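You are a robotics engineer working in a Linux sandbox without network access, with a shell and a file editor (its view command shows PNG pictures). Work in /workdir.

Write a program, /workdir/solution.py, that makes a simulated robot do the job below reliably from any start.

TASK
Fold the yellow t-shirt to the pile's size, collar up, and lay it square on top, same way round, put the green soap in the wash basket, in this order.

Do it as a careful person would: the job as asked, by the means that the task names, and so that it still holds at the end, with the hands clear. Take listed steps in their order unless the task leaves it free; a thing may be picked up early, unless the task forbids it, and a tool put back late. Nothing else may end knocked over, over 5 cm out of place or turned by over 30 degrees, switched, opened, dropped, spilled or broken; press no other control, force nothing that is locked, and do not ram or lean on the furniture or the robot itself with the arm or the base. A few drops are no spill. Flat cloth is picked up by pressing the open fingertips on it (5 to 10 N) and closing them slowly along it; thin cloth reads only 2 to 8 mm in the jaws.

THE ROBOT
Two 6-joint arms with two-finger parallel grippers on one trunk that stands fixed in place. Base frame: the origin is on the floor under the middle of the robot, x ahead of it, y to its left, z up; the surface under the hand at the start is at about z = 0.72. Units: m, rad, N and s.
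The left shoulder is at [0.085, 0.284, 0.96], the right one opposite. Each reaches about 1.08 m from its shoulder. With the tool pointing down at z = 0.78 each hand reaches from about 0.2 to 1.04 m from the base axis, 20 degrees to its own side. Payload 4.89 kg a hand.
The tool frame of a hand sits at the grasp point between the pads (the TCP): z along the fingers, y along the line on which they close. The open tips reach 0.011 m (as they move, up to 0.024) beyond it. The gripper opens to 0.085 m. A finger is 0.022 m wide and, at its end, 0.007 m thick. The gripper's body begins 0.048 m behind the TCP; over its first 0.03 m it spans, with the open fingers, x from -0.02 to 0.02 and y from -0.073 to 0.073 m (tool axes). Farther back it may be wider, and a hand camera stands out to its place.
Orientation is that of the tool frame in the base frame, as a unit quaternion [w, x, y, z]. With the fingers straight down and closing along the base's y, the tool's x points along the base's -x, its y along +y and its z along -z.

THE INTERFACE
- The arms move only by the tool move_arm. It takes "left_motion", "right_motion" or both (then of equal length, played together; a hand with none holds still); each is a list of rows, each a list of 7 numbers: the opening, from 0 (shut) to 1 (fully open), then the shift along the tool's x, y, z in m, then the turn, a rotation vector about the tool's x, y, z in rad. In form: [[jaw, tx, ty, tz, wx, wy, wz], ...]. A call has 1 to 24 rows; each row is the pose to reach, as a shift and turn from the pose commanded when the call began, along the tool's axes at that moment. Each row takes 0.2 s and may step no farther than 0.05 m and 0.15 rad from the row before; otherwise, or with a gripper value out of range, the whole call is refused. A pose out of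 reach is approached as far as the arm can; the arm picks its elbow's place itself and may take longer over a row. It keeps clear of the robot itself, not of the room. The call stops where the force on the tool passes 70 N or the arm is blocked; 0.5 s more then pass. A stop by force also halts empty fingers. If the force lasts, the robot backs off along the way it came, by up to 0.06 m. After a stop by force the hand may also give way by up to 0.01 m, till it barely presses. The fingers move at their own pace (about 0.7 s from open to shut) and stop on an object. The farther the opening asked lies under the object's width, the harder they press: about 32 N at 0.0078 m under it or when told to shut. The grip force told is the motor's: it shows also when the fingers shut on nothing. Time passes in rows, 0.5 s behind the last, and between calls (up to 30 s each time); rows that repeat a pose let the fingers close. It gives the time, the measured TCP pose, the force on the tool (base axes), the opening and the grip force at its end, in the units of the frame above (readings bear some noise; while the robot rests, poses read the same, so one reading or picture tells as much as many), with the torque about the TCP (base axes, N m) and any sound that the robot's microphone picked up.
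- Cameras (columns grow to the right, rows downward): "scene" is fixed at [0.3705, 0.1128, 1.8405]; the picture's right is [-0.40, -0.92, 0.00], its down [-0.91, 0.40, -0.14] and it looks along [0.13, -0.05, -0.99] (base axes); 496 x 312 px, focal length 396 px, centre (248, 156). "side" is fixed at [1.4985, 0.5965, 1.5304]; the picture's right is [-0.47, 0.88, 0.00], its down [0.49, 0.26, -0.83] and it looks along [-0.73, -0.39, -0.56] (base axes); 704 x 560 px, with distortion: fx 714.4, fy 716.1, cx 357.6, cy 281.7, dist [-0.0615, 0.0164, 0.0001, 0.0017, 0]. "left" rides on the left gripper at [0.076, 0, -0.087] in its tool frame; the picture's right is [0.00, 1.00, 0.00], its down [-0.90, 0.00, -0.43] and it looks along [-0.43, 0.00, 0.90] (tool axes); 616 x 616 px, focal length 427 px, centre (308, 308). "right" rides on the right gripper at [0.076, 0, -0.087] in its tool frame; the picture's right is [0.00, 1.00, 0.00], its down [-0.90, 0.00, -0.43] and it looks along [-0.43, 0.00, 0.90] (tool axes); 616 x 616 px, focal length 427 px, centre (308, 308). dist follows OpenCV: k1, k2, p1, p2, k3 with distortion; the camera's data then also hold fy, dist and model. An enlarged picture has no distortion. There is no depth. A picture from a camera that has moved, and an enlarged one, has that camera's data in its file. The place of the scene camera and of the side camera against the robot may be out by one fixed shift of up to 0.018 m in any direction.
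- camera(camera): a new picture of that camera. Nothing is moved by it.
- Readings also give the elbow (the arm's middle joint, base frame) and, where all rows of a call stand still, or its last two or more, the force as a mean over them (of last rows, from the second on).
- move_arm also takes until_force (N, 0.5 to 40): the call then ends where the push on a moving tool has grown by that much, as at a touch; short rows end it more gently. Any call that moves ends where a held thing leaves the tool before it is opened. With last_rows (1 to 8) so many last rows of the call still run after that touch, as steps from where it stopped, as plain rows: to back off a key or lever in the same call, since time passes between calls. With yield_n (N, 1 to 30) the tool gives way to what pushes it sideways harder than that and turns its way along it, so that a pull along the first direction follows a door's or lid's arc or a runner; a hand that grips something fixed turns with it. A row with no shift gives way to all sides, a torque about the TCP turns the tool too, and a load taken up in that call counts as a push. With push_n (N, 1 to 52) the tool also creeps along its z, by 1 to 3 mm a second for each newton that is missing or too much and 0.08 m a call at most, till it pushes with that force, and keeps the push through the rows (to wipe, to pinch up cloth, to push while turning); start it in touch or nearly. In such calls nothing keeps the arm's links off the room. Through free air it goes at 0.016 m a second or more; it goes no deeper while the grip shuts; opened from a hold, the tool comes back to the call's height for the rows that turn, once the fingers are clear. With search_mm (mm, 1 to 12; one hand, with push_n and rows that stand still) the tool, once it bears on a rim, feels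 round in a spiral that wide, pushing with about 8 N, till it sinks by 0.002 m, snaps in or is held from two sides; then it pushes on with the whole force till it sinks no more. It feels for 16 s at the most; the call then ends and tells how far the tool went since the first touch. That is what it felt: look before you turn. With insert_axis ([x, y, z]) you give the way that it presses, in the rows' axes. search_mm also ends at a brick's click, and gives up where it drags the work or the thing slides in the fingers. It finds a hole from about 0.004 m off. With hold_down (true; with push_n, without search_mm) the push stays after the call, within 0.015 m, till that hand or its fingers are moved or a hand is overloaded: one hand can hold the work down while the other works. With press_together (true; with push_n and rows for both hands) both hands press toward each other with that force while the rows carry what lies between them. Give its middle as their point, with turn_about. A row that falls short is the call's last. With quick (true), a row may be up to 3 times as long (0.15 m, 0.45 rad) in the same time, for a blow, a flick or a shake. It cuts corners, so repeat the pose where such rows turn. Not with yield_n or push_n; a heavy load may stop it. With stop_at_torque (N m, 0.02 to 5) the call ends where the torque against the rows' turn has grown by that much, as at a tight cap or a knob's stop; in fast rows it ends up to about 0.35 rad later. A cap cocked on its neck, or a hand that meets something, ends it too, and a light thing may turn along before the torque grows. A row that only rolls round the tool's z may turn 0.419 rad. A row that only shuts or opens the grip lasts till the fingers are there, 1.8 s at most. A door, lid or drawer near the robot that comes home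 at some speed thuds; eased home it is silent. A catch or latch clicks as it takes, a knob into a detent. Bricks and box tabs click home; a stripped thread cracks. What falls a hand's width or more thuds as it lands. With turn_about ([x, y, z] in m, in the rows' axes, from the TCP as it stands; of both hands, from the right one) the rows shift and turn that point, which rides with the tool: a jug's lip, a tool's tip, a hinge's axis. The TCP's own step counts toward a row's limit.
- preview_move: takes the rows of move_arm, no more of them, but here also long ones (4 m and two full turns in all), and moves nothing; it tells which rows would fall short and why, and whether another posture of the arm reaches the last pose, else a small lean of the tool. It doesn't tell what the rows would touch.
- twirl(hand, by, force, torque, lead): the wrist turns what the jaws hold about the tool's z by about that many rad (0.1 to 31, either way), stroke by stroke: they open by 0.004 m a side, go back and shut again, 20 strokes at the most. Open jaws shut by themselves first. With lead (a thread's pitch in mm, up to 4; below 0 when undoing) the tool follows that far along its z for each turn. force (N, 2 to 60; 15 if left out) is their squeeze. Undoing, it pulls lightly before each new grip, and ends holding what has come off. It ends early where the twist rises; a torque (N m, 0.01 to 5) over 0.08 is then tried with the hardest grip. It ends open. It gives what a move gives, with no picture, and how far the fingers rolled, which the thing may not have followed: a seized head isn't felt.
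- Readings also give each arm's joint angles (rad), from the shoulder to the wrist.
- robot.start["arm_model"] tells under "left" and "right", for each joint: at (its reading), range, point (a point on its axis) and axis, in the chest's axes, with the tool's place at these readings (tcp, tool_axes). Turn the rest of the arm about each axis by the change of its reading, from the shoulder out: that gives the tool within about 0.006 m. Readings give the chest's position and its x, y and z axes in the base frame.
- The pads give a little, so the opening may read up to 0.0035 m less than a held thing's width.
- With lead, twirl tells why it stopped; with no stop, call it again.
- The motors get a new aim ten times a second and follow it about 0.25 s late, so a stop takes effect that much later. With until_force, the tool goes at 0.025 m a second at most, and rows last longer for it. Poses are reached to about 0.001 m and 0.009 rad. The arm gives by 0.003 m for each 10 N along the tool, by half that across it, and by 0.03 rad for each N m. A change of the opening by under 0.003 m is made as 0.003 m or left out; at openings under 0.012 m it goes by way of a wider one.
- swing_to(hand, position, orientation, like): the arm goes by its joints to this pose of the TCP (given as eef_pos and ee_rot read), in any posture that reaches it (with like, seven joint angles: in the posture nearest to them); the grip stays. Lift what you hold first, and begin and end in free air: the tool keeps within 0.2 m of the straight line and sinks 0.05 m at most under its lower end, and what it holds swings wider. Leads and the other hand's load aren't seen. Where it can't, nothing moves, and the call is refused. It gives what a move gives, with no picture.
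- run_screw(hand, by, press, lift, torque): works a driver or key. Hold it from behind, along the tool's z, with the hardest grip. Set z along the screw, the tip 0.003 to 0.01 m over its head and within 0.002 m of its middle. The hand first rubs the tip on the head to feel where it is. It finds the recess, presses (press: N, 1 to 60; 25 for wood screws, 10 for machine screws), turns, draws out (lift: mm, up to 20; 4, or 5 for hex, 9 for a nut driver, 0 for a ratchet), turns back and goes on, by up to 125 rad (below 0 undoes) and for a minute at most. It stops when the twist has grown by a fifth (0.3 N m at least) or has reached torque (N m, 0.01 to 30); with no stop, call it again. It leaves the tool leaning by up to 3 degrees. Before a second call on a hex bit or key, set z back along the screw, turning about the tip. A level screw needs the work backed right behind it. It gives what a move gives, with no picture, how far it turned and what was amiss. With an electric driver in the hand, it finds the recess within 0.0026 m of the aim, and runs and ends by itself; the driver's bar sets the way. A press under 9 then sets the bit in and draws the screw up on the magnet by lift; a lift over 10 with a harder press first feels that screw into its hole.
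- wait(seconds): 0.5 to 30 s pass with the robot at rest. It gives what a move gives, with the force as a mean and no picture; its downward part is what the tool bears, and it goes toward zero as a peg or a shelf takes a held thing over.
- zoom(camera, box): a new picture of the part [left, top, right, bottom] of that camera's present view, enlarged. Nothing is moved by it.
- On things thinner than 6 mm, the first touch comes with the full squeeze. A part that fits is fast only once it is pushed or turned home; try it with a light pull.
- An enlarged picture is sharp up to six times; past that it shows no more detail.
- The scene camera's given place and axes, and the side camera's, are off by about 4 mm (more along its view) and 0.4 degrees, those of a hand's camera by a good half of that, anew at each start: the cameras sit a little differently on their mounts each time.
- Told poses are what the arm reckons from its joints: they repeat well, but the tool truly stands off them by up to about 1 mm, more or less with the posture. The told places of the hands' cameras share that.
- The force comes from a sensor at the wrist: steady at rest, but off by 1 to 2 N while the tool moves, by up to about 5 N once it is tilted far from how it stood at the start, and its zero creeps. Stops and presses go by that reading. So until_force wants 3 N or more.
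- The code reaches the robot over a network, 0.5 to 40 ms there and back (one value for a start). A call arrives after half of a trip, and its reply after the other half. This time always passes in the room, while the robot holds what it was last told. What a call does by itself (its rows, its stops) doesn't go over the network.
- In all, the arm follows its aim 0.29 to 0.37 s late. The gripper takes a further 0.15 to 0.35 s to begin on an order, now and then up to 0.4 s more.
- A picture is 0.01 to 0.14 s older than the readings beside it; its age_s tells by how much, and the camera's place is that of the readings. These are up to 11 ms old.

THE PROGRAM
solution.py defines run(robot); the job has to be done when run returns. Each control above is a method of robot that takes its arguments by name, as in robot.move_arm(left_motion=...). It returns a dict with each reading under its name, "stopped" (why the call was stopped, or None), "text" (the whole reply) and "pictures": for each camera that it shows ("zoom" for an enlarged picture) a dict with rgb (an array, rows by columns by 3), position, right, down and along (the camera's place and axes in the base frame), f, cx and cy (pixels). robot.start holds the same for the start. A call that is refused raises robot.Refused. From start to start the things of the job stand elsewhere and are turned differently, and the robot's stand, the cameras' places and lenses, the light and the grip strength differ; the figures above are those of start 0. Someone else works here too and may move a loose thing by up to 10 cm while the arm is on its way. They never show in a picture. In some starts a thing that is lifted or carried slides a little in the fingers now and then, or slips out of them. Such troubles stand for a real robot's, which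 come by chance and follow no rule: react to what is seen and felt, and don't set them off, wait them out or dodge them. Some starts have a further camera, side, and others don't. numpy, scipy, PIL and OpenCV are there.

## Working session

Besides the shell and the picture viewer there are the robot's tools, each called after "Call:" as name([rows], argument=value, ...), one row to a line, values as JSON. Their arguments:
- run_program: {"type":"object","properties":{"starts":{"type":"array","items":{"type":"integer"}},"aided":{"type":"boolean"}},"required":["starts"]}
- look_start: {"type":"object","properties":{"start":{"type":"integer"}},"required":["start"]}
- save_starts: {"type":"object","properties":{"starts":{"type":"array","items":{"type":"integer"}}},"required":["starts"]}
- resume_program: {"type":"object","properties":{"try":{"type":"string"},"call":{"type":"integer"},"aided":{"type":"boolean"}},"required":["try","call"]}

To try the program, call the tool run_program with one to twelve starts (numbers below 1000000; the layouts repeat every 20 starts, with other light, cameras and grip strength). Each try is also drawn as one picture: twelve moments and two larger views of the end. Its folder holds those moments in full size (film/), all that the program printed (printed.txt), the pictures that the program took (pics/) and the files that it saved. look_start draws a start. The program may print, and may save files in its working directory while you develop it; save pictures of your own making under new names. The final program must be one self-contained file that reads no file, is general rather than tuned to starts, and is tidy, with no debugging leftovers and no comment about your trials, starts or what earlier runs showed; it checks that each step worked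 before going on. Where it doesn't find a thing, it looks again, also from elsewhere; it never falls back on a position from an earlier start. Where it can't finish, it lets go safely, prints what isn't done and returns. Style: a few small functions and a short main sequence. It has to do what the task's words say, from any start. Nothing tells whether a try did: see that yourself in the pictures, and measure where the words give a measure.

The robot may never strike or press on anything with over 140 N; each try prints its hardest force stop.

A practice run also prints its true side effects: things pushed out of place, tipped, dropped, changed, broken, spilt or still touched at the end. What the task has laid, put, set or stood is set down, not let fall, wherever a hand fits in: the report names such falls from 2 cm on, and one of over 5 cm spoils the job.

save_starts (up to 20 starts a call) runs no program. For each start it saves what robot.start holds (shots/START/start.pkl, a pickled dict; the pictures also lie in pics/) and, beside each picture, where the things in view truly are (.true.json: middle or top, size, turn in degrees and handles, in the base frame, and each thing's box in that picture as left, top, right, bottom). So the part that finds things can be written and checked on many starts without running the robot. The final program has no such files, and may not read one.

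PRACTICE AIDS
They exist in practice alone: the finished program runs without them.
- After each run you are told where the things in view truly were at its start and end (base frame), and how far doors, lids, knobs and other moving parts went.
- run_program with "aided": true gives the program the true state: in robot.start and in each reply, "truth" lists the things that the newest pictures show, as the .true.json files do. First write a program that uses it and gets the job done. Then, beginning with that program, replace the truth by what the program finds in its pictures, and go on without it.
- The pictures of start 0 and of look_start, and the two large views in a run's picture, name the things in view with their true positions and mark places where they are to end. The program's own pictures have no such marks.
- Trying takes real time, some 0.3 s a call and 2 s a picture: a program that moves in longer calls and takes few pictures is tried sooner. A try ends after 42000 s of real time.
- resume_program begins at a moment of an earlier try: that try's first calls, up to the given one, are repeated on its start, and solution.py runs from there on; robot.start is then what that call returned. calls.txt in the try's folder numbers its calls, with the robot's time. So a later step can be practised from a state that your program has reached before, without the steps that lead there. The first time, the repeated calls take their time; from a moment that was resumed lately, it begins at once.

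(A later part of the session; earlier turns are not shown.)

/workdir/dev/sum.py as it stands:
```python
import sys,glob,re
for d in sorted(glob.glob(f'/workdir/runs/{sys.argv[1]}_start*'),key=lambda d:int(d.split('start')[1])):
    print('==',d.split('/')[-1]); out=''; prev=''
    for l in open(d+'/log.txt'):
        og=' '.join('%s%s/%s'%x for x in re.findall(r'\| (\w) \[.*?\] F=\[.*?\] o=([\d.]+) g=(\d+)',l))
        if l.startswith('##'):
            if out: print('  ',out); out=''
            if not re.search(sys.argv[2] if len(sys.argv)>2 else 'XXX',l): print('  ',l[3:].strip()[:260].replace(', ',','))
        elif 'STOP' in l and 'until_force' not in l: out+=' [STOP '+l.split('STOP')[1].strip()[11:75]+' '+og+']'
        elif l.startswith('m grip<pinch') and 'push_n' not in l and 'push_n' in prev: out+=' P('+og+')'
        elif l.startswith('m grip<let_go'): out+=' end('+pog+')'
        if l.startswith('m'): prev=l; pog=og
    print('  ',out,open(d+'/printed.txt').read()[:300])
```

Call:
run_program(starts=[2000,2003,2005,2010,2011,2012,2013,2015,2016,2018,2019,2022], aided=true)

```text
start 2000: the program ran to its end; ended at 240 s after 202 calls; force stops 0; side effects: none; picture: runs/009_start2000/film.png
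truly, at the start (base frame, m): yellow t-shirt middle [0.53, 0.043, 0.722], its own corners (two of the hem, then the upper outer ends) [[0.302, 0.213, 0.722], [0.296, -0.119, 0.722], [0.64, -0.211, 0.723], [0.649, 0.293, 0.723]], the middle of its top edge [0.733, 0.039, 0.722], 100% lying open; green soap middle [0.661, -0.288, 0.738], turned -152.0 degrees; wash basket top [0.59, 0.43, 0.726], turned -90.0 degrees; folded yellow t-shirt middle [0.391, -0.33, 0.751], turned -75.0 degrees; wash basket middle [0.59, 0.43, 0.75], turned -90.0 degrees; folded yellow t-shirt middle [0.405, -0.329, 0.73], turned -78.0 degrees
truly, at the end (base frame, m): yellow t-shirt middle [0.378, -0.33, 0.775], its own corners (two of the hem, then the upper outer ends) [[0.47, -0.257, 0.78], [0.5, -0.337, 0.771], [0.405, -0.306, 0.782], [0.399, -0.293, 0.789]], the middle of its top edge [0.483, -0.309, 0.775], 27% lying open; green soap middle [0.631, 0.27, 0.738], turned -152.0 degrees; wash basket top [0.59, 0.43, 0.726], turned -90.0 degrees; wash basket middle [0.59, 0.43, 0.75], turned -90.0 degrees; folded yellow t-shirt middle [0.391, -0.33, 0.751], turned -75.0 degrees; folded yellow t-shirt middle [0.405, -0.329, 0.73], turned -78.0 degrees
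Not done: putting the soap in the wash basket (the soap could not be carried to the basket).

start 2003: the program ran to its end; ended at 163 s after 106 calls; force stops 0; side effects: none; picture: runs/009_start2003/film.png
truly, at the start (base frame, m): yellow t-shirt middle [0.563, -0.014, 0.722], its own corners (two of the hem, then the upper outer ends) [[0.333, 0.154, 0.722], [0.33, -0.179, 0.722], [0.676, -0.267, 0.723], [0.68, 0.237, 0.723]], the middle of its top edge [0.766, -0.015, 0.722], 100% lying open; green soap middle [0.743, -0.336, 0.738], turned -96.0 degrees; wash basket top [0.64, 0.38, 0.726], turned -90.0 degrees; wash basket middle [0.64, 0.38, 0.75], turned -90.0 degrees; folded yellow t-shirt middle [0.498, -0.425, 0.751], turned -113.0 degrees; folded yellow t-shirt middle [0.503, -0.432, 0.73], turned -116.0 degrees
truly, at the end (base frame, m): yellow t-shirt middle [0.486, -0.418, 0.776], its own corners (two of the hem, then the upper outer ends) [[0.596, -0.424, 0.769], [0.559, -0.496, 0.768], [0.549, -0.408, 0.792], [0.521, -0.436, 0.783]], the middle of its top edge [0.584, -0.472, 0.763], 28% lying open; green soap middle [0.636, 0.381, 0.744], turned -96.0 degrees; wash basket top [0.64, 0.38, 0.726], turned -90.0 degrees; folded yellow t-shirt middle [0.498, -0.425, 0.751], turned -113.0 degrees; folded yellow t-shirt middle [0.503, -0.432, 0.73], turned -116.0 degrees; wash basket middle [0.64, 0.38, 0.75], turned -90.0 degrees

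start 2005: the program ran to its end; ended at 209 s after 151 calls; force stops 0; side effects: shirt basket was pushed out of place; picture: runs/009_start2005/film.png
truly, at the start (base frame, m): yellow t-shirt middle [0.603, -0.056, 0.722], its own corners (two of the hem, then the upper outer ends) [[0.372, 0.111, 0.722], [0.371, -0.222, 0.722], [0.717, -0.309, 0.723], [0.718, 0.196, 0.723]], the middle of its top edge [0.806, -0.057, 0.722], 100% lying open; green soap middle [0.859, -0.45, 0.738], turned 48.0 degrees; wash basket top [0.69, 0.33, 0.726], turned -90.0 degrees; wash basket middle [0.69, 0.33, 0.75], turned -90.0 degrees; folded yellow t-shirt middle [0.514, -0.459, 0.751], turned -91.0 degrees; folded yellow t-shirt middle [0.525, -0.469, 0.73], turned -94.0 degrees
truly, at the end (base frame, m): yellow t-shirt middle [0.499, -0.459, 0.775], its own corners (two of the hem, then the upper outer ends) [[0.598, -0.394, 0.769], [0.606, -0.506, 0.767], [0.54, -0.447, 0.767], [0.535, -0.465, 0.788]], the middle of its top edge [0.609, -0.476, 0.764], 28% lying open; green soap middle [0.679, 0.479, 0.744], turned 48.0 degrees; wash basket top [0.686, 0.48, 0.726], turned -88.0 degrees; folded yellow t-shirt middle [0.514, -0.459, 0.751], turned -91.0 degrees; folded yellow t-shirt middle [0.525, -0.469, 0.73], turned -94.0 degrees; wash basket middle [0.686, 0.48, 0.75], turned -88.0 degrees

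start 2010: the program ran to its end; ended at 175 s after 110 calls; force stops 0; side effects: none; picture: runs/009_start2010/film.png
truly, at the start (base frame, m): yellow t-shirt middle [0.601, -0.02, 0.722], its own corners (two of the hem, then the upper outer ends) [[0.37, 0.147, 0.722], [0.37, -0.186, 0.722], [0.716, -0.272, 0.723], [0.716, 0.232, 0.723]], the middle of its top edge [0.804, -0.02, 0.722], 100% lying open; green soap middle [0.73, -0.393, 0.738], turned -100.0 degrees; wash basket top [0.69, 0.38, 0.726], turned -90.0 degrees; wash basket middle [0.69, 0.38, 0.75], turned -90.0 degrees; folded yellow t-shirt middle [0.492, -0.407, 0.751], turned -101.0 degrees; folded yellow t-shirt middle [0.5, -0.421, 0.73], turned -103.0 degrees
truly, at the end (base frame, m): yellow t-shirt middle [0.481, -0.397, 0.774], its own corners (two of the hem, then the upper outer ends) [[0.594, -0.338, 0.77], [0.574, -0.451, 0.77], [0.535, -0.371, 0.78], [0.528, -0.419, 0.769]], the middle of its top edge [0.591, -0.425, 0.765], 29% lying open; green soap middle [0.69, 0.381, 0.744], turned -100.0 degrees; wash basket top [0.69, 0.38, 0.726], turned -90.0 degrees; folded yellow t-shirt middle [0.492, -0.407, 0.751], turned -101.0 degrees; folded yellow t-shirt middle [0.5, -0.421, 0.73], turned -103.0 degrees; wash basket middle [0.69, 0.38, 0.75], turned -90.0 degrees

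start 2011: the program ran to its end; ended at 164 s after 113 calls; force stops 0; side effects: none; picture: runs/009_start2011/film.png
truly, at the start (base frame, m): yellow t-shirt middle [0.569, -0.014, 0.722], its own corners (two of the hem, then the upper outer ends) [[0.341, 0.156, 0.722], [0.335, -0.177, 0.722], [0.679, -0.268, 0.723], [0.688, 0.236, 0.723]], the middle of its top edge [0.772, -0.018, 0.722], 100% lying open; green soap middle [0.697, -0.388, 0.738], turned -60.0 degrees; wash basket top [0.69, 0.38, 0.726], turned -90.0 degrees; wash basket middle [0.69, 0.38, 0.75], turned -90.0 degrees; folded yellow t-shirt middle [0.485, -0.448, 0.751], turned -82.0 degrees; folded yellow t-shirt middle [0.499, -0.45, 0.73], turned -85.0 degrees
truly, at the end (base frame, m): yellow t-shirt middle [0.471, -0.454, 0.775], its own corners (two of the hem, then the upper outer ends) [[0.56, -0.422, 0.773], [0.581, -0.49, 0.768], [0.508, -0.443, 0.777], [0.492, -0.439, 0.796]], the middle of its top edge [0.583, -0.447, 0.765], 27% lying open; green soap middle [0.69, 0.38, 0.744], turned -60.0 degrees; wash basket top [0.69, 0.38, 0.726], turned -90.0 degrees; folded yellow t-shirt middle [0.485, -0.448, 0.751], turned -82.0 degrees; folded yellow t-shirt middle [0.499, -0.45, 0.73], turned -85.0 degrees; wash basket middle [0.69, 0.38, 0.75], turned -90.0 degrees

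start 2012: the program ran to its end; ended at 171 s after 108 calls; force stops 0; side effects: none; picture: runs/009_start2012/film.png
truly, at the start (base frame, m): yellow t-shirt middle [0.551, 0.03, 0.722], its own corners (two of the hem, then the upper outer ends) [[0.32, 0.197, 0.722], [0.32, -0.136, 0.722], [0.666, -0.222, 0.723], [0.666, 0.282, 0.723]], the middle of its top edge [0.754, 0.03, 0.722], 100% lying open; green soap middle [0.86, -0.274, 0.738], turned -164.0 degrees; wash basket top [0.64, 0.43, 0.726], turned -90.0 degrees; wash basket middle [0.64, 0.43, 0.75], turned -90.0 degrees; folded yellow t-shirt middle [0.501, -0.367, 0.751], turned -65.0 degrees; folded yellow t-shirt middle [0.514, -0.371, 0.73], turned -67.0 degrees
truly, at the end (base frame, m): yellow t-shirt middle [0.49, -0.372, 0.775], its own corners (two of the hem, then the upper outer ends) [[0.543, -0.299, 0.783], [0.588, -0.356, 0.772], [0.531, -0.343, 0.766], [0.504, -0.351, 0.795]], the middle of its top edge [0.596, -0.333, 0.763], 27% lying open; green soap middle [0.638, 0.434, 0.744], turned -164.0 degrees; wash basket top [0.64, 0.43, 0.726], turned -90.0 degrees; folded yellow t-shirt middle [0.501, -0.367, 0.751], turned -65.0 degrees; folded yellow t-shirt middle [0.514, -0.371, 0.73], turned -67.0 degrees; wash basket middle [0.64, 0.43, 0.75], turned -90.0 degrees

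start 2013: the program ran to its end; ended at 196 s after 139 calls; force stops 0; side effects: shirt basket was pushed out of place; picture: runs/009_start2013/film.png
truly, at the start (base frame, m): yellow t-shirt middle [0.601, -0.07, 0.722], its own corners (two of the hem, then the upper outer ends) [[0.37, 0.097, 0.722], [0.37, -0.236, 0.722], [0.716, -0.322, 0.723], [0.716, 0.182, 0.723]], the middle of its top edge [0.804, -0.07, 0.722], 100% lying open; green soap middle [0.733, -0.42, 0.738], turned 163.0 degrees; wash basket top [0.69, 0.33, 0.726], turned -90.0 degrees; wash basket middle [0.69, 0.33, 0.75], turned -90.0 degrees; folded yellow t-shirt middle [0.505, -0.437, 0.751], turned -89.0 degrees; folded yellow t-shirt middle [0.516, -0.444, 0.73], turned -92.0 degrees
truly, at the end (base frame, m): yellow t-shirt middle [0.494, -0.429, 0.774], its own corners (two of the hem, then the upper outer ends) [[0.596, -0.404, 0.774], [0.603, -0.453, 0.773], [0.524, -0.415, 0.782], [0.521, -0.407, 0.778]], the middle of its top edge [0.605, -0.421, 0.775], 27% lying open; green soap middle [0.705, 0.463, 0.744], turned 163.0 degrees; wash basket top [0.705, 0.466, 0.726], turned -101.0 degrees; folded yellow t-shirt middle [0.505, -0.437, 0.751], turned -89.0 degrees; folded yellow t-shirt middle [0.516, -0.444, 0.73], turned -92.0 degrees; wash basket middle [0.705, 0.466, 0.75], turned -101.0 degrees

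start 2015: the program ran to its end; ended at 184 s after 124 calls; force stops 0; side effects: none; picture: runs/009_start2015/film.png
truly, at the start (base frame, m): yellow t-shirt middle [0.476, -0.017, 0.722], its own corners (two of the hem, then the upper outer ends) [[0.25, 0.157, 0.722], [0.239, -0.176, 0.722], [0.582, -0.273, 0.723], [0.598, 0.231, 0.723]], the middle of its top edge [0.679, -0.024, 0.722], 100% lying open; green soap middle [0.741, -0.354, 0.738], turned 94.0 degrees; wash basket top [0.54, 0.38, 0.726], turned -90.0 degrees; folded yellow t-shirt middle [0.461, -0.415, 0.751], turned -82.0 degrees; folded yellow t-shirt middle [0.474, -0.415, 0.73], turned -84.0 degrees; wash basket middle [0.54, 0.38, 0.75], turned -90.0 degrees; leaflet middle [1.051, 0.08, 0.873], turned 90.0 degrees
truly, at the end (base frame, m): yellow t-shirt middle [0.448, -0.413, 0.775], its own corners (two of the hem, then the upper outer ends) [[0.54, -0.362, 0.774], [0.565, -0.447, 0.768], [0.48, -0.404, 0.767], [0.45, -0.355, 0.784]], the middle of its top edge [0.559, -0.408, 0.767], 27% lying open; green soap middle [0.54, 0.381, 0.744], turned 94.0 degrees; wash basket top [0.54, 0.38, 0.726], turned -90.0 degrees; folded yellow t-shirt middle [0.461, -0.415, 0.751], turned -82.0 degrees; folded yellow t-shirt middle [0.474, -0.415, 0.73], turned -84.0 degrees; wash basket middle [0.54, 0.38, 0.75], turned -90.0 degrees

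start 2016: the program ran to its end; ended at 167 s after 112 calls; force stops 0; side effects: none; picture: runs/009_start2016/film.png
truly, at the start (base frame, m): yellow t-shirt middle [0.612, -0.011, 0.722], its own corners (two of the hem, then the upper outer ends) [[0.382, 0.158, 0.722], [0.379, -0.175, 0.722], [0.724, -0.265, 0.723], [0.729, 0.24, 0.723]], the middle of its top edge [0.815, -0.013, 0.722], 100% lying open; green soap middle [0.705, -0.328, 0.738], turned -149.0 degrees; wash basket top [0.69, 0.38, 0.726], turned -90.0 degrees; wash basket middle [0.69, 0.38, 0.75], turned -90.0 degrees; folded yellow t-shirt middle [0.497, -0.415, 0.751], turned -87.0 degrees; folded yellow t-shirt middle [0.509, -0.421, 0.73], turned -90.0 degrees
truly, at the end (base frame, m): yellow t-shirt middle [0.487, -0.419, 0.776], its own corners (two of the hem, then the upper outer ends) [[0.589, -0.368, 0.764], [0.573, -0.451, 0.772], [0.533, -0.392, 0.777], [0.531, -0.457, 0.771]], the middle of its top edge [0.599, -0.419, 0.763], 26% lying open; green soap middle [0.687, 0.384, 0.744], turned -149.0 degrees; wash basket top [0.69, 0.38, 0.726], turned -90.0 degrees; folded yellow t-shirt middle [0.497, -0.415, 0.751], turned -87.0 degrees; folded yellow t-shirt middle [0.509, -0.421, 0.73], turned -90.0 degrees; wash basket middle [0.69, 0.38, 0.75], turned -90.0 degrees

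start 2018: the program ran to its end; ended at 253 s after 156 calls; force stops 0; side effects: none; picture: runs/009_start2018/film.png
truly, at the start (base frame, m): yellow t-shirt middle [0.551, 0.03, 0.722], its own corners (two of the hem, then the upper outer ends) [[0.32, 0.197, 0.722], [0.32, -0.136, 0.722], [0.666, -0.222, 0.723], [0.666, 0.282, 0.723]], the middle of its top edge [0.754, 0.03, 0.722], 100% lying open; green soap middle [0.754, -0.318, 0.738], turned -105.0 degrees; wash basket top [0.64, 0.43, 0.726], turned -90.0 degrees; wash basket middle [0.64, 0.43, 0.75], turned -90.0 degrees; folded yellow t-shirt middle [0.448, -0.385, 0.751], turned -85.0 degrees; folded yellow t-shirt middle [0.461, -0.389, 0.73], turned -88.0 degrees
truly, at the end (base frame, m): yellow t-shirt middle [0.438, -0.385, 0.78], its own corners (two of the hem, then the upper outer ends) [[0.531, -0.326, 0.764], [0.539, -0.427, 0.772], [0.494, -0.355, 0.781], [0.499, -0.37, 0.766]], the middle of its top edge [0.553, -0.407, 0.77], 23% lying open; green soap middle [0.64, 0.432, 0.744], turned -106.0 degrees; wash basket top [0.64, 0.43, 0.726], turned -90.0 degrees; folded yellow t-shirt middle [0.448, -0.385, 0.751], turned -85.0 degrees; folded yellow t-shirt middle [0.461, -0.389, 0.73], turned -88.0 degrees; wash basket middle [0.64, 0.43, 0.75], turned -90.0 degrees

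start 2019: the program ran to its end; ended at 167 s after 114 calls; force stops 0; side effects: none; picture: runs/009_start2019/film.png
truly, at the start (base frame, m): yellow t-shirt middle [0.614, -0.067, 0.722], its own corners (two of the hem, then the upper outer ends) [[0.38, 0.096, 0.722], [0.385, -0.237, 0.722], [0.732, -0.318, 0.723], [0.725, 0.187, 0.723]], the middle of its top edge [0.817, -0.064, 0.722], 100% lying open; green soap middle [0.726, -0.402, 0.738], turned 127.0 degrees; wash basket top [0.69, 0.33, 0.726], turned -90.0 degrees; folded yellow t-shirt middle [0.498, -0.437, 0.751], turned -91.0 degrees; folded yellow t-shirt middle [0.509, -0.447, 0.73], turned -94.0 degrees; wash basket middle [0.69, 0.33, 0.75], turned -90.0 degrees
truly, at the end (base frame, m): yellow t-shirt middle [0.484, -0.433, 0.776], its own corners (two of the hem, then the upper outer ends) [[0.586, -0.39, 0.77], [0.577, -0.458, 0.77], [0.527, -0.429, 0.771], [0.504, -0.415, 0.792]], the middle of its top edge [0.597, -0.444, 0.763], 27% lying open; green soap middle [0.69, 0.329, 0.744], turned 128.0 degrees; wash basket top [0.69, 0.33, 0.726], turned -90.0 degrees; folded yellow t-shirt middle [0.498, -0.437, 0.751], turned -91.0 degrees; folded yellow t-shirt middle [0.509, -0.447, 0.73], turned -94.0 degrees; wash basket middle [0.69, 0.33, 0.75], turned -90.0 degrees

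start 2022: the program ran to its end; ended at 165 s after 110 calls; force stops 0; side effects: none; picture: runs/009_start2022/film.png
truly, at the start (base frame, m): yellow t-shirt middle [0.584, -0.011, 0.722], its own corners (two of the hem, then the upper outer ends) [[0.347, 0.148, 0.722], [0.358, -0.185, 0.722], [0.707, -0.259, 0.723], [0.69, 0.245, 0.723]], the middle of its top edge [0.787, -0.004, 0.722], 100% lying open; green soap middle [0.747, -0.363, 0.738], turned -34.0 degrees; wash basket top [0.64, 0.38, 0.726], turned -90.0 degrees; wash basket middle [0.64, 0.38, 0.75], turned -90.0 degrees; folded yellow t-shirt middle [0.465, -0.451, 0.751], turned -113.0 degrees; folded yellow t-shirt middle [0.47, -0.457, 0.73], turned -115.0 degrees
truly, at the end (base frame, m): yellow t-shirt middle [0.447, -0.443, 0.776], its own corners (two of the hem, then the upper outer ends) [[0.556, -0.435, 0.772], [0.524, -0.52, 0.767], [0.507, -0.439, 0.79], [0.466, -0.464, 0.772]], the middle of its top edge [0.545, -0.49, 0.763], 27% lying open; green soap middle [0.639, 0.38, 0.744], turned -33.0 degrees; wash basket top [0.64, 0.38, 0.726], turned -90.0 degrees; folded yellow t-shirt middle [0.465, -0.451, 0.751], turned -113.0 degrees; folded yellow t-shirt middle [0.47, -0.457, 0.73], turned -115.0 degrees; wash basket middle [0.64, 0.38, 0.75], turned -90.0 degrees
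```

```bash
cd /workdir; for n in 2005 2013 2000; do echo == $n; awk '/## call/{f=1} f' runs/009_start$n/log.txt | grep -v 'look<find' | sed 's/<put_soap_in_basket//; s/ w=[0-9]*//; s/| r \[\(49.\|50.\), -4[45].*//' | cut -c1-190 | head -48; done
```

```text
== 2005
## call 41
  pre right hand would fall short: row 1 (row 1: joint 3 at its end (1 is at the shoulder); short by 0.004 m and 0.0 rad; no clear posture reaches the last pose from here; it does with the t
m pick_soap  t=125.2 | l [500, 450, 1044] F=[-0.1, 0.0, 0.6] o=73.8 g=0 | r [855, -448, 794] F=[0.0, -0.1, 0.1] o=73.8 g=0 
m pick_soap {'until_force': 6} t=127.7 | r [855, -448, 749] F=[0.3, 0.1, 0.4] o=73.8 g=0 
m grip<pick_soap  t=129.7 | r [855, -448, 750] F=[-0.2, 0.3, 0.5] o=50.0 g=34 
m set_down  t=134.2 | r [700, -56, 767] F=[0.1, -0.1, -1.8] o=50.0 g=33 
m set_down {'until_force': 4} t=137.1 | r [700, -56, 750] F=[-0.1, -0.4, 1.1] o=50.0 g=34 STOP stopped in row 12 (right hand): the force on the tool changed by as much as was asked; the comm
m grip<set_down  t=138.3 | r [700, -57, 750] F=[0.0, -0.1, 0.0] o=74.5 g=0 
m set_down  t=139.6 | r [699, -56, 870] F=[0.0, -0.1, -0.1] o=74.5 g=0 
m pick_soap  t=148.9 | l [700, -56, 794] F=[0.2, -0.3, 0.1] o=72.1 g=0 
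m pick_soap {'until_force': 6} t=151.4 | l [700, -54, 749] F=[0.3, -0.1, 0.6] o=72.1 g=0 
m grip<pick_soap  t=153.2 | l [700, -54, 749] F=[0.6, -0.2, 0.5] o=50.0 g=33 
m set_down  t=156.8 | l [689, 332, 829] F=[0.0, -1.2, -1.0] o=50.0 g=34 
m set_down {'until_force': 4} t=162.2 | l [689, 332, 782] F=[0.2, 0.1, -0.8] o=50.0 g=34 
m set_down {'until_force': 4} t=164.2 | l [689, 332, 771] F=[-0.3, -0.2, -1.2] o=50.0 g=34 STOP stopped in row 8 (left hand): the force on the tool changed by as much as was asked; the comma
m grip<set_down  t=165.4 | l [690, 332, 771] F=[0.1, -0.6, 0.7] o=72.4 g=0 
m set_down  t=166.7 | l [690, 332, 891] F=[0.5, -0.1, -0.1] o=72.4 g=0 
m pick_soap  t=175.8 | l [680, 323, 794] F=[0.0, -0.2, 0.4] o=73.1 g=0 
m pick_soap {'until_force': 6} t=178.5 | l [679, 324, 752] F=[0.3, -0.6, 0.5] o=73.1 g=0 STOP stopped in row 1 (left hand): the force on the tool changed by as much as was asked; the command
m pick_soap  t=179.7 | l [679, 324, 852] F=[0.1, -0.2, -0.2] o=73.1 g=0 
m pick_soap  t=186.0 | l [679, 323, 794] F=[-0.1, -0.6, 0.8] o=73.1 g=0 
m pick_soap {'until_force': 6} t=188.5 | l [679, 323, 750] F=[0.3, -0.7, 5.0] o=73.5 g=1 
m grip<pick_soap  t=190.3 | l [680, 323, 754] F=[0.2, -0.5, 12.1] o=50.0 g=34 
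m set_down  t=192.7 | l [681, 482, 823] F=[0.2, -0.3, -1.0] o=50.0 g=33 
m set_down {'until_force': 4} t=198.1 | l [681, 482, 776] F=[0.0, -0.3, -1.0] o=50.0 g=33 
m set_down {'until_force': 4} t=200.9 | l [680, 482, 760] F=[0.0, -0.4, -0.7] o=50.0 g=33 STOP stopped in row 12 (left hand): the force on the tool changed by as much as was asked; the comma
m grip<set_down  t=202.5 | l [680, 482, 760] F=[0.0, -0.1, 0.5] o=73.1 g=0 
m set_down  t=203.7 | l [681, 483, 880] F=[0.2, -0.2, 0.1] o=73.1 g=0 
m   t=209.0 | l [500, 449, 1043] F=[0.3, 0.1, 0.0] o=85.1 g=0 
== 2013
## call 41
m pick_soap  t=119.8 | l [500, 450, 1044] F=[0.3, 0.0, 0.0] o=72.8 g=0 | r [736, -422, 794] F=[-0.3, -0.2, -1.0] o=72.8 g=0 
m pick_soap {'until_force': 6} t=122.3 | r [736, -422, 749] F=[0.5, -0.7, -0.7] o=72.8 g=0 
m grip<pick_soap  t=124.4 | r [736, -422, 749] F=[1.0, -0.9, -0.4] o=50.1 g=38 
m set_down  t=127.7 | r [699, -74, 768] F=[0.4, -1.0, -1.3] o=50.1 g=39 
m set_down {'until_force': 4} t=130.7 | r [700, -74, 749] F=[-1.1, 0.3, 0.0] o=50.1 g=38 STOP stopped in row 12 (right hand): the force on the tool changed by as much as was asked; the comma
m grip<set_down  t=131.9 | r [700, -74, 749] F=[-0.5, 0.3, -0.6] o=73.2 g=0 
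m set_down  t=133.2 | r [700, -75, 870] F=[-0.6, 0.4, 0.1] o=73.2 g=0 
m pick_soap  t=142.2 | l [699, -76, 794] F=[0.8, 0.0, 0.3] o=72.4 g=0 
m pick_soap {'until_force': 6} t=144.7 | l [699, -76, 749] F=[0.7, -0.2, 0.5] o=72.4 g=0 
m grip<pick_soap  t=146.8 | l [699, -76, 749] F=[0.1, 0.3, 1.6] o=50.1 g=39 
m set_down  t=150.4 | l [692, 327, 829] F=[0.2, -1.6, -1.4] o=50.1 g=39 
m set_down {'until_force': 4} t=154.1 | l [692, 327, 801] F=[0.6, -0.7, 0.4] o=50.1 g=39 STOP stopped in row 16 (left hand): the force on the tool changed by as much as was asked; the comman
m set_down  t=157.0 | l [696, 56, 773] F=[-0.4, 0.0, 7.0] o=50.1 g=39 
m set_down {'until_force': 4} t=158.1 | l [696, 56, 773] F=[0.3, 0.2, 1.0] o=50.1 g=38 STOP stopped in row 3 (left hand): the force on the tool changed by as much as was asked; the commanded
m grip<set_down  t=159.5 | l [696, 56, 773] F=[0.7, 0.2, 0.3] o=72.4 g=0 
m set_down  t=160.8 | l [696, 56, 892] F=[0.7, -0.2, 0.4] o=72.4 g=0 
m pick_soap  t=169.8 | l [702, 52, 794] F=[0.4, 0.0, 0.3] o=72.4 g=0 
m pick_soap {'until_force': 6} t=172.3 | l [702, 52, 749] F=[1.0, -0.5, 0.4] o=72.4 g=0 
m grip<pick_soap  t=174.2 | l [702, 53, 749] F=[0.4, 0.0, 0.4] o=50.1 g=38 
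m set_down  t=178.9 | l [708, 462, 828] F=[0.3, -0.4, -1.5] o=50.1 g=38 
m set_down {'until_force': 4} t=184.3 | l [708, 462, 780] F=[0.9, -0.3, -1.1] o=50.1 g=38 
m set_down {'until_force': 4} t=188.0 | l [708, 463, 756] F=[1.0, -0.3, 0.6] o=50.1 g=38 STOP stopped in row 16 (left hand): the force on the tool changed by as much as was asked; the comman
m grip<set_down  t=189.4 | l [708, 463, 756] F=[0.9, 0.2, 0.2] o=72.4 g=0 
m set_down  t=190.7 | l [708, 462, 875] F=[0.6, -0.7, -0.1] o=72.4 g=0 
m   t=196.3 | l [500, 450, 1045] F=[0.6, -0.5, -0.1] o=85.2 g=0 
== 2000
## call 40
m pick_soap  t=120.2 | l [500, 450, 1044] F=[0.0, 0.4, 0.1] o=72.0 g=0 | r [664, -287, 796] F=[-0.6, 0.1, 0.4] o=72.0 g=0 
m pick_soap {'until_force': 6} t=122.8 | r [664, -288, 748] F=[0.0, 0.4, 0.0] o=72.0 g=0 
m grip<pick_soap  t=125.4 | r [664, -288, 748] F=[0.3, -0.3, 0.0] o=50.0 g=43 
m set_down  t=128.5 | r [701, 44, 769] F=[-0.4, 0.5, -1.6] o=50.0 g=44 
m set_down {'until_force': 4} t=129.6 | r [701, 44, 769] F=[-0.7, 0.5, 0.1] o=50.0 g=44 STOP stopped in row 3 (right hand): the force on the tool changed by as much as was asked; the command
m grip<set_down  t=130.9 | r [701, 44, 769] F=[-0.4, 0.3, -0.3] o=72.4 g=0 
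m set_down  t=132.2 | r [701, 44, 890] F=[-0.4, 0.8, -0.5] o=72.4 g=0 
m pick_soap  t=141.1 | l [694, 39, 795] F=[-0.2, 0.7, 0.1] o=73.2 g=0 
m pick_soap {'until_force': 6} t=143.6 | l [694, 38, 749] F=[-0.2, 0.5, 0.2] o=73.2 g=0 
m grip<pick_soap  t=145.8 | l [694, 38, 749] F=[-0.3, 0.0, 0.5] o=50.0 g=43 
m set_down  t=149.1 | l [613, 350, 828] F=[-0.7, -0.1, 0.0] o=0.0 g=29 STOP stopped in row 13 (left hand): the held thing left the tool; the commanded pose is now the measured one
m grip<set_down  t=150.8 | l [613, 350, 828] F=[-0.4, -0.3, 0.1] o=73.5 g=0 
m set_down  t=152.1 | l [613, 350, 948] F=[-0.6, -0.2, 0.0] o=73.5 g=0 
m pick_soap  t=158.6 | l [633, 270, 794] F=[-0.5, 0.2, 0.6] o=73.2 g=0 
m pick_soap {'until_force': 6} t=161.2 | l [633, 269, 756] F=[-1.1, -1.0, 1.7] o=73.2 g=0 STOP stopped in row 1 (left hand): the force on the tool changed by as much as was asked; the comman
m pick_soap  t=162.5 | l [632, 270, 856] F=[-0.2, 0.2, -0.1] o=73.2 g=0 
m pick_soap  t=170.3 | l [633, 272, 794] F=[-0.7, 0.4, -0.1] o=74.5 g=0 
m pick_soap {'until_force': 6} t=172.9 | l [633, 270, 756] F=[-0.6, -0.2, 1.0] o=74.5 g=0 STOP stopped in row 1 (left hand): the force on the tool changed by as much as was asked; the comman
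m pick_soap  t=174.2 | l [632, 270, 856] F=[-0.4, 0.0, 0.2] o=74.5 g=0 
m pick_soap  t=180.2 | l [633, 271, 794] F=[-0.3, 0.6, 0.2] o=73.2 g=0 
m pick_soap {'until_force': 6} t=182.8 | l [633, 270, 756] F=[-0.2, -0.2, 0.5] o=73.2 g=0 STOP stopped in row 1 (left hand): the force on the tool changed by as much as was asked; the comman
m pick_soap  t=184.1 | l [633, 270, 856] F=[-0.2, 0.1, 0.3] o=73.2 g=0 
m pick_soap  t=190.1 | l [633, 270, 794] F=[-0.2, 0.1, 0.2] o=73.2 g=0 
m pick_soap {'until_force': 6} t=192.7 | l [634, 270, 756] F=[0.0, 0.4, 0.2] o=73.2 g=0 STOP stopped in row 1 (left hand): the force on the tool changed by as much as was asked; the commande
m pick_soap  t=194.0 | l [633, 270, 856] F=[-0.2, 0.3, 0.2] o=73.2 g=0 
m pick_soap  t=199.9 | l [634, 270, 794] F=[-0.5, 0.4, 0.8] o=73.2 g=0 
m pick_soap {'until_force': 6} t=202.4 | l [633, 270, 756] F=[-0.7, 0.0, 0.2] o=73.2 g=0 STOP stopped in row 1 (left hand): the force on the tool changed by as much as was asked; the command
m pick_soap  t=203.8 | l [633, 270, 856] F=[-0.6, 0.6, -0.4] o=73.2 g=0 
m pick_soap  t=211.5 | l [633, 270, 794] F=[-0.1, 0.5, 0.3] o=73.2 g=0 
m pick_soap {'until_force': 6} t=214.0 | l [633, 270, 756] F=[-0.3, -0.2, 1.3] o=73.2 g=0 STOP stopped in row 1 (left hand): the force on the tool changed by as much as was asked; the comman
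m pick_soap  t=216.3 | l [633, 269, 856] F=[-0.6, 0.3, 0.2] o=73.2 g=0 
m pick_soap  t=222.3 | l [632, 270, 794] F=[-0.4, 0.6, 0.7] o=74.5 g=0 
m pick_soap {'until_force': 6} t=224.8 | l [634, 270, 756] F=[-0.5, -0.1, 0.7] o=74.5 g=0 STOP stopped in row 1 (left hand): the force on the tool changed by as much as was asked; the comman
m pick_soap  t=226.2 | l [633, 270, 856] F=[-0.7, 0.5, 0.0] o=74.5 g=0 
m pick_soap  t=232.1 | l [633, 270, 794] F=[0.1, 0.4, 0.2] o=73.2 g=0 
m pick_soap {'until_force': 6} t=234.7 | l [633, 270, 756] F=[-0.3, -0.1, 1.3] o=73.2 g=0 STOP stopped in row 1 (left hand): the force on the tool changed by as much as was asked; the comman
m pick_soap  t=236.0 | l [632, 270, 856] F=[-0.5, 0.7, 0.2] o=73.2 g=0 
m grip<let_go_safely  t=237.3 | l [633, 270, 856] F=[-0.6, 0.7, 0.2] o=85.1 g=0 
m let_go_safely  t=238.6 | l [633, 270, 956] F=[-0.7, 0.4, 0.2] o=85.1 g=0 
m let_go_safely  t=240.5 | l [500, 449, 1045] F=[0.0, 0.6, 0.1] o=85.1 g=0 
```

```bash
cd /workdir; python dev/sum.py 009 'follow|fold1|call|hang|strip outline'
```

```text
== 009_start2000
   variant {'SIDE_PINCH': 0.04,'SPRING': 0.018,'HALF_PINCH': 0.06,'WAIT': 1.5}
    P(l5.1/5 r5.1/6) end(l3.2/44 r3.2/44)
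    P(l3.2/44 r4.0/17) end(l2.9/44 r3.6/16)
   strip len 444 [[-97,93],[-91,92],[-91,91],[-92,91],[-92,93]] pile [222,185,39] du,dv [3,-1] dyaw 0.1
    P(l7.2/24 r8.0/22)
    end(l6.8/22 r7.2/18)
   end outline [[90,103,41],[-102,84,71],[-102,-89,58],[98,-88,39]] own [[95,50,60],[103,-35,51],[20,20,62],[17,34,69]] neck [[94,-4,55]] top 0.801 0.27
    [STOP row 13 (left hand): the held thing left the tool; the commanded  l0.0/29] end(l73.2/0) Not done: putting the soap in the wash basket (the soap could not be carried to the basket).

== 009_start2003
   variant {'SIDE_PINCH': 0.045,'SPRING': 0.021,'HALF_PINCH': 0.06}
    P(l4.0/24 r4.0/8) end(l4.0/25 r4.0/8)
    P(l4.7/4 r5.5/15) end(l4.4/4 r4.7/25)
   strip len 441 [[-91,92],[-89,89],[-89,87],[-88,88],[-87,90]] pile [225,188,39] du,dv [-1,1] dyaw 0.1
    P(l8.4/16 r8.4/15)
    end(l8.0/15 r8.0/14)
   end outline [[-106,86,64],[-111,-81,64],[98,-89,57],[90,89,51]] own [[90,39,49],[84,-42,48],[40,36,72],[25,-1,63]] neck [[98,-10,43]] top 0.799 0.28
    
== 009_start2005
   variant {'SIDE_PINCH': 0.05,'SPRING': 0.025,'HALF_PINCH': 0.06,'WAIT': 1.5}
    P(l5.3/6 r5.3/6) end(l5.3/6 r5.3/5)
    P(l4.6/9 r3.5/33) end(l3.8/7 r3.5/34)
   strip len 433 [[-89,87],[-85,86],[-85,84],[-85,85],[-84,86]] pile [222,185,41] du,dv [-3,0] dyaw -0.1
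    P(l7.3/30 r7.7/17)
    end(l7.3/28 r7.3/15)
   end outline [[81,92,55],[-110,83,70],[-109,-80,73],[90,-103,56]] own [[83,66,49],[93,-45,47],[26,12,47],[21,-6,68]] neck [[95,-15,44]] top 0.807 0.28
    
== 009_start2010
   variant {'SIDE_PINCH': 0.04,'SPRING': 0.018,'HALF_PINCH': 0.06}
    P(l4.4/7 r4.8/7) end(l4.4/6 r2.8/44)
    P(l4.4/6 r3.2/42) end(l4.0/4 r2.8/41)
   strip len 435 [[-94,92],[-90,90],[-90,89],[-90,90],[-90,90]] pile [221,184,40] du,dv [0,1] dyaw 0.6
    P(l6.8/29 r7.6/19)
    end(l6.4/26 r7.2/18)
   end outline [[-110,85,68],[-106,-85,66],[87,-98,47],[81,109,60]] own [[87,87,50],[89,-28,50],[35,44,60],[38,-5,49]] neck [[101,1,45]] top 0.806 0.29
    
== 009_start2011
   variant {'SIDE_PINCH': 0.045,'SPRING': 0.021,'HALF_PINCH': 0.06,'WAIT': 1.5}
    P(l3.8/28 r5.3/6) end(l3.8/28 r4.6/4)
    P(l3.8/8 r4.9/7) end(l3.5/7 r4.6/7)
   strip len 434 [[-91,88],[-87,88],[-86,86],[-85,85],[-85,86]] pile [223,186,41] du,dv [-1,-4] dyaw -0.0
    P(l8.4/18 r7.3/22)
    end(l7.3/15 r6.6/22)
   end outline [[87,84,48],[-103,82,63],[-115,-85,60],[87,-99,55]] own [[78,15,53],[89,-55,48],[23,2,57],[8,8,76]] neck [[97,-13,45]] top 0.802 0.27
    
== 009_start2012
   variant {'SIDE_PINCH': 0.05,'SPRING': 0.025,'HALF_PINCH': 0.06}
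    P(l4.3/32 r6.5/4) end(l4.0/32 r3.6/31)
    P(l4.8/4 r4.3/8) end(l3.6/31 r4.3/7)
   strip len 436 [[-87,84],[-85,85],[-84,86],[-85,85],[-87,84]] pile [227,189,41] du,dv [4,2] dyaw 0.6
    P(l8.9/16 r7.2/30)
    end(l7.6/12 r6.5/27)
   end outline [[89,95,57],[-112,74,74],[-107,-89,65],[104,-89,52]] own [[67,44,63],[83,-27,52],[37,9,46],[9,13,75]] neck [[100,-9,43]] top 0.801 0.27
    
== 009_start2013
   variant {'SIDE_PINCH': 0.04,'SPRING': 0.018,'HALF_PINCH': 0.07,'WAIT': 1.5}
    P(l3.6/39 r3.6/39) end(l3.6/39 r3.6/39)
    P(l6.0/6 r4.8/5) end(l3.6/38 r3.2/39)
   strip len 437 [[-86,89],[-89,88],[-90,88],[-89,89],[-91,92]] pile [222,184,40] du,dv [4,-2] dyaw 0.2
    P(l7.5/36 r8.5/8)
    end(l7.5/36 r8.5/7)
   end outline [[87,103,56],[-106,86,59],[-107,-85,60],[90,-87,60]] own [[92,31,54],[98,-18,53],[19,22,62],[17,30,58]] neck [[100,14,55]] top 0.8 0.27
    
== 009_start2015
   variant {'SIDE_PINCH': 0.045,'SPRING': 0.021,'HALF_PINCH': 0.07}
    P(l4.3/11 r4.7/5) end(l3.9/9 r4.3/4)
    P(l3.9/6 r3.9/7) end(l3.9/5 r3.9/8)
   strip len 439 [[-95,93],[-90,91],[-88,89],[-88,88],[-88,88]] pile [223,187,39] du,dv [-1,2] dyaw 1.0
    P(l8.2/29 r9.0/7)
    end(l8.2/28 r8.6/6)
   end outline [[83,98,42],[-106,86,59],[-104,-78,64],[92,-92,53]] own [[86,41,54],[99,-46,48],[20,8,47],[-3,61,64]] neck [[98,-7,47]] top 0.804 0.27
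    
== 009_start2016
   variant {'SIDE_PINCH': 0.05,'SPRING': 0.025,'HALF_PINCH': 0.07,'WAIT': 1.5}
    P(l3.5/25 r6.6/5) end(l3.5/25 r3.1/25)
    P(l6.2/3 r6.2/4) end(l3.1/25 r3.5/25)
   strip len 439 [[-97,88],[-86,87],[-83,83],[-81,81],[-86,83]] pile [223,187,40] du,dv [0,-2] dyaw 0.1
    P(l8.6/18 r8.2/25)
    end(l7.4/16 r7.4/23)
   end outline [[97,81,55],[-106,71,64],[-109,-79,64],[95,-96,46]] own [[94,42,44],[74,-40,52],[37,21,57],[32,-44,51]] neck [[102,-9,43]] top 0.797 0.26
    
== 009_start2018
   variant {'SIDE_PINCH': 0.045,'SPRING': 0.021,'HALF_PINCH': 0.06,'SLIP': (1,'left',4)}
    P(l4.1/13 r5.1/5) end(l25.1/0 r3.2/39)
    P(l4.3/4 r1.9/39) P(r4.1/5) end(l4.3/4 r2.4/39)
    P(l2.7/39 r2.4/39) P(l3.2/39 r3.5/4) end(l3.2/39 r2.4/39)
   strip len 429 [[-89,91],[-80,78],[-62,59],[-68,110],[-91,50]] pile [225,188,39] du,dv [-1,0] dyaw 0.2
    P(l6.7/17 r6.7/34)
    end(l6.5/15 r6.5/32)
   end outline [[61,104,50],[-99,69,65],[-97,-64,56],[121,-51,72]] own [[88,52,44],[87,-50,52],[48,26,61],[52,10,46]] neck [[103,-31,50]] top 0.812 0.23
    [STOP row 9 (left hand): the held thing left the tool; the commanded p l13.2/1] 
== 009_start2019
   variant {'SIDE_PINCH': 0.045,'SPRING': 0.021,'HALF_PINCH': 0.06}
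    P(l4.6/14 r3.4/18) end(l4.6/13 r3.4/17)
    P(l4.9/5 r4.6/5) end(l3.0/41 r4.2/5)
   strip len 435 [[-95,92],[-90,90],[-89,89],[-88,88],[-89,88]] pile [222,187,41] du,dv [-3,1] dyaw 0.4
    P(l7.2/22 r8.4/38)
    end(l7.2/20 r8.0/37)
   end outline [[88,93,53],[-107,84,66],[-110,-82,60],[99,-86,51]] own [[87,49,50],[79,-20,50],[29,9,51],[6,22,72]] neck [[99,-5,43]] top 0.8 0.27
    
== 009_start2022
   variant {'SIDE_PINCH': 0.045,'SPRING': 0.021,'HALF_PINCH': 0.06,'WAIT': 1.5}
    P(l4.9/6 r5.1/5) end(l4.3/6 r4.3/3)
    P(l5.7/5 r4.1/24) end(l4.3/3 r4.1/24)
   strip len 437 [[-97,94],[-92,92],[-89,91],[-89,89],[-91,89]] pile [227,189,40] du,dv [-6,-2] dyaw 0.8
    P(l8.1/17 r8.1/22)
    end(l7.6/16 r6.7/20)
   end outline [[-111,82,69],[-116,-84,59],[89,-94,60],[81,94,63]] own [[78,50,52],[81,-40,47],[34,27,70],[6,-12,52]] neck [[89,-5,43]] top 0.801 0.27
    
```

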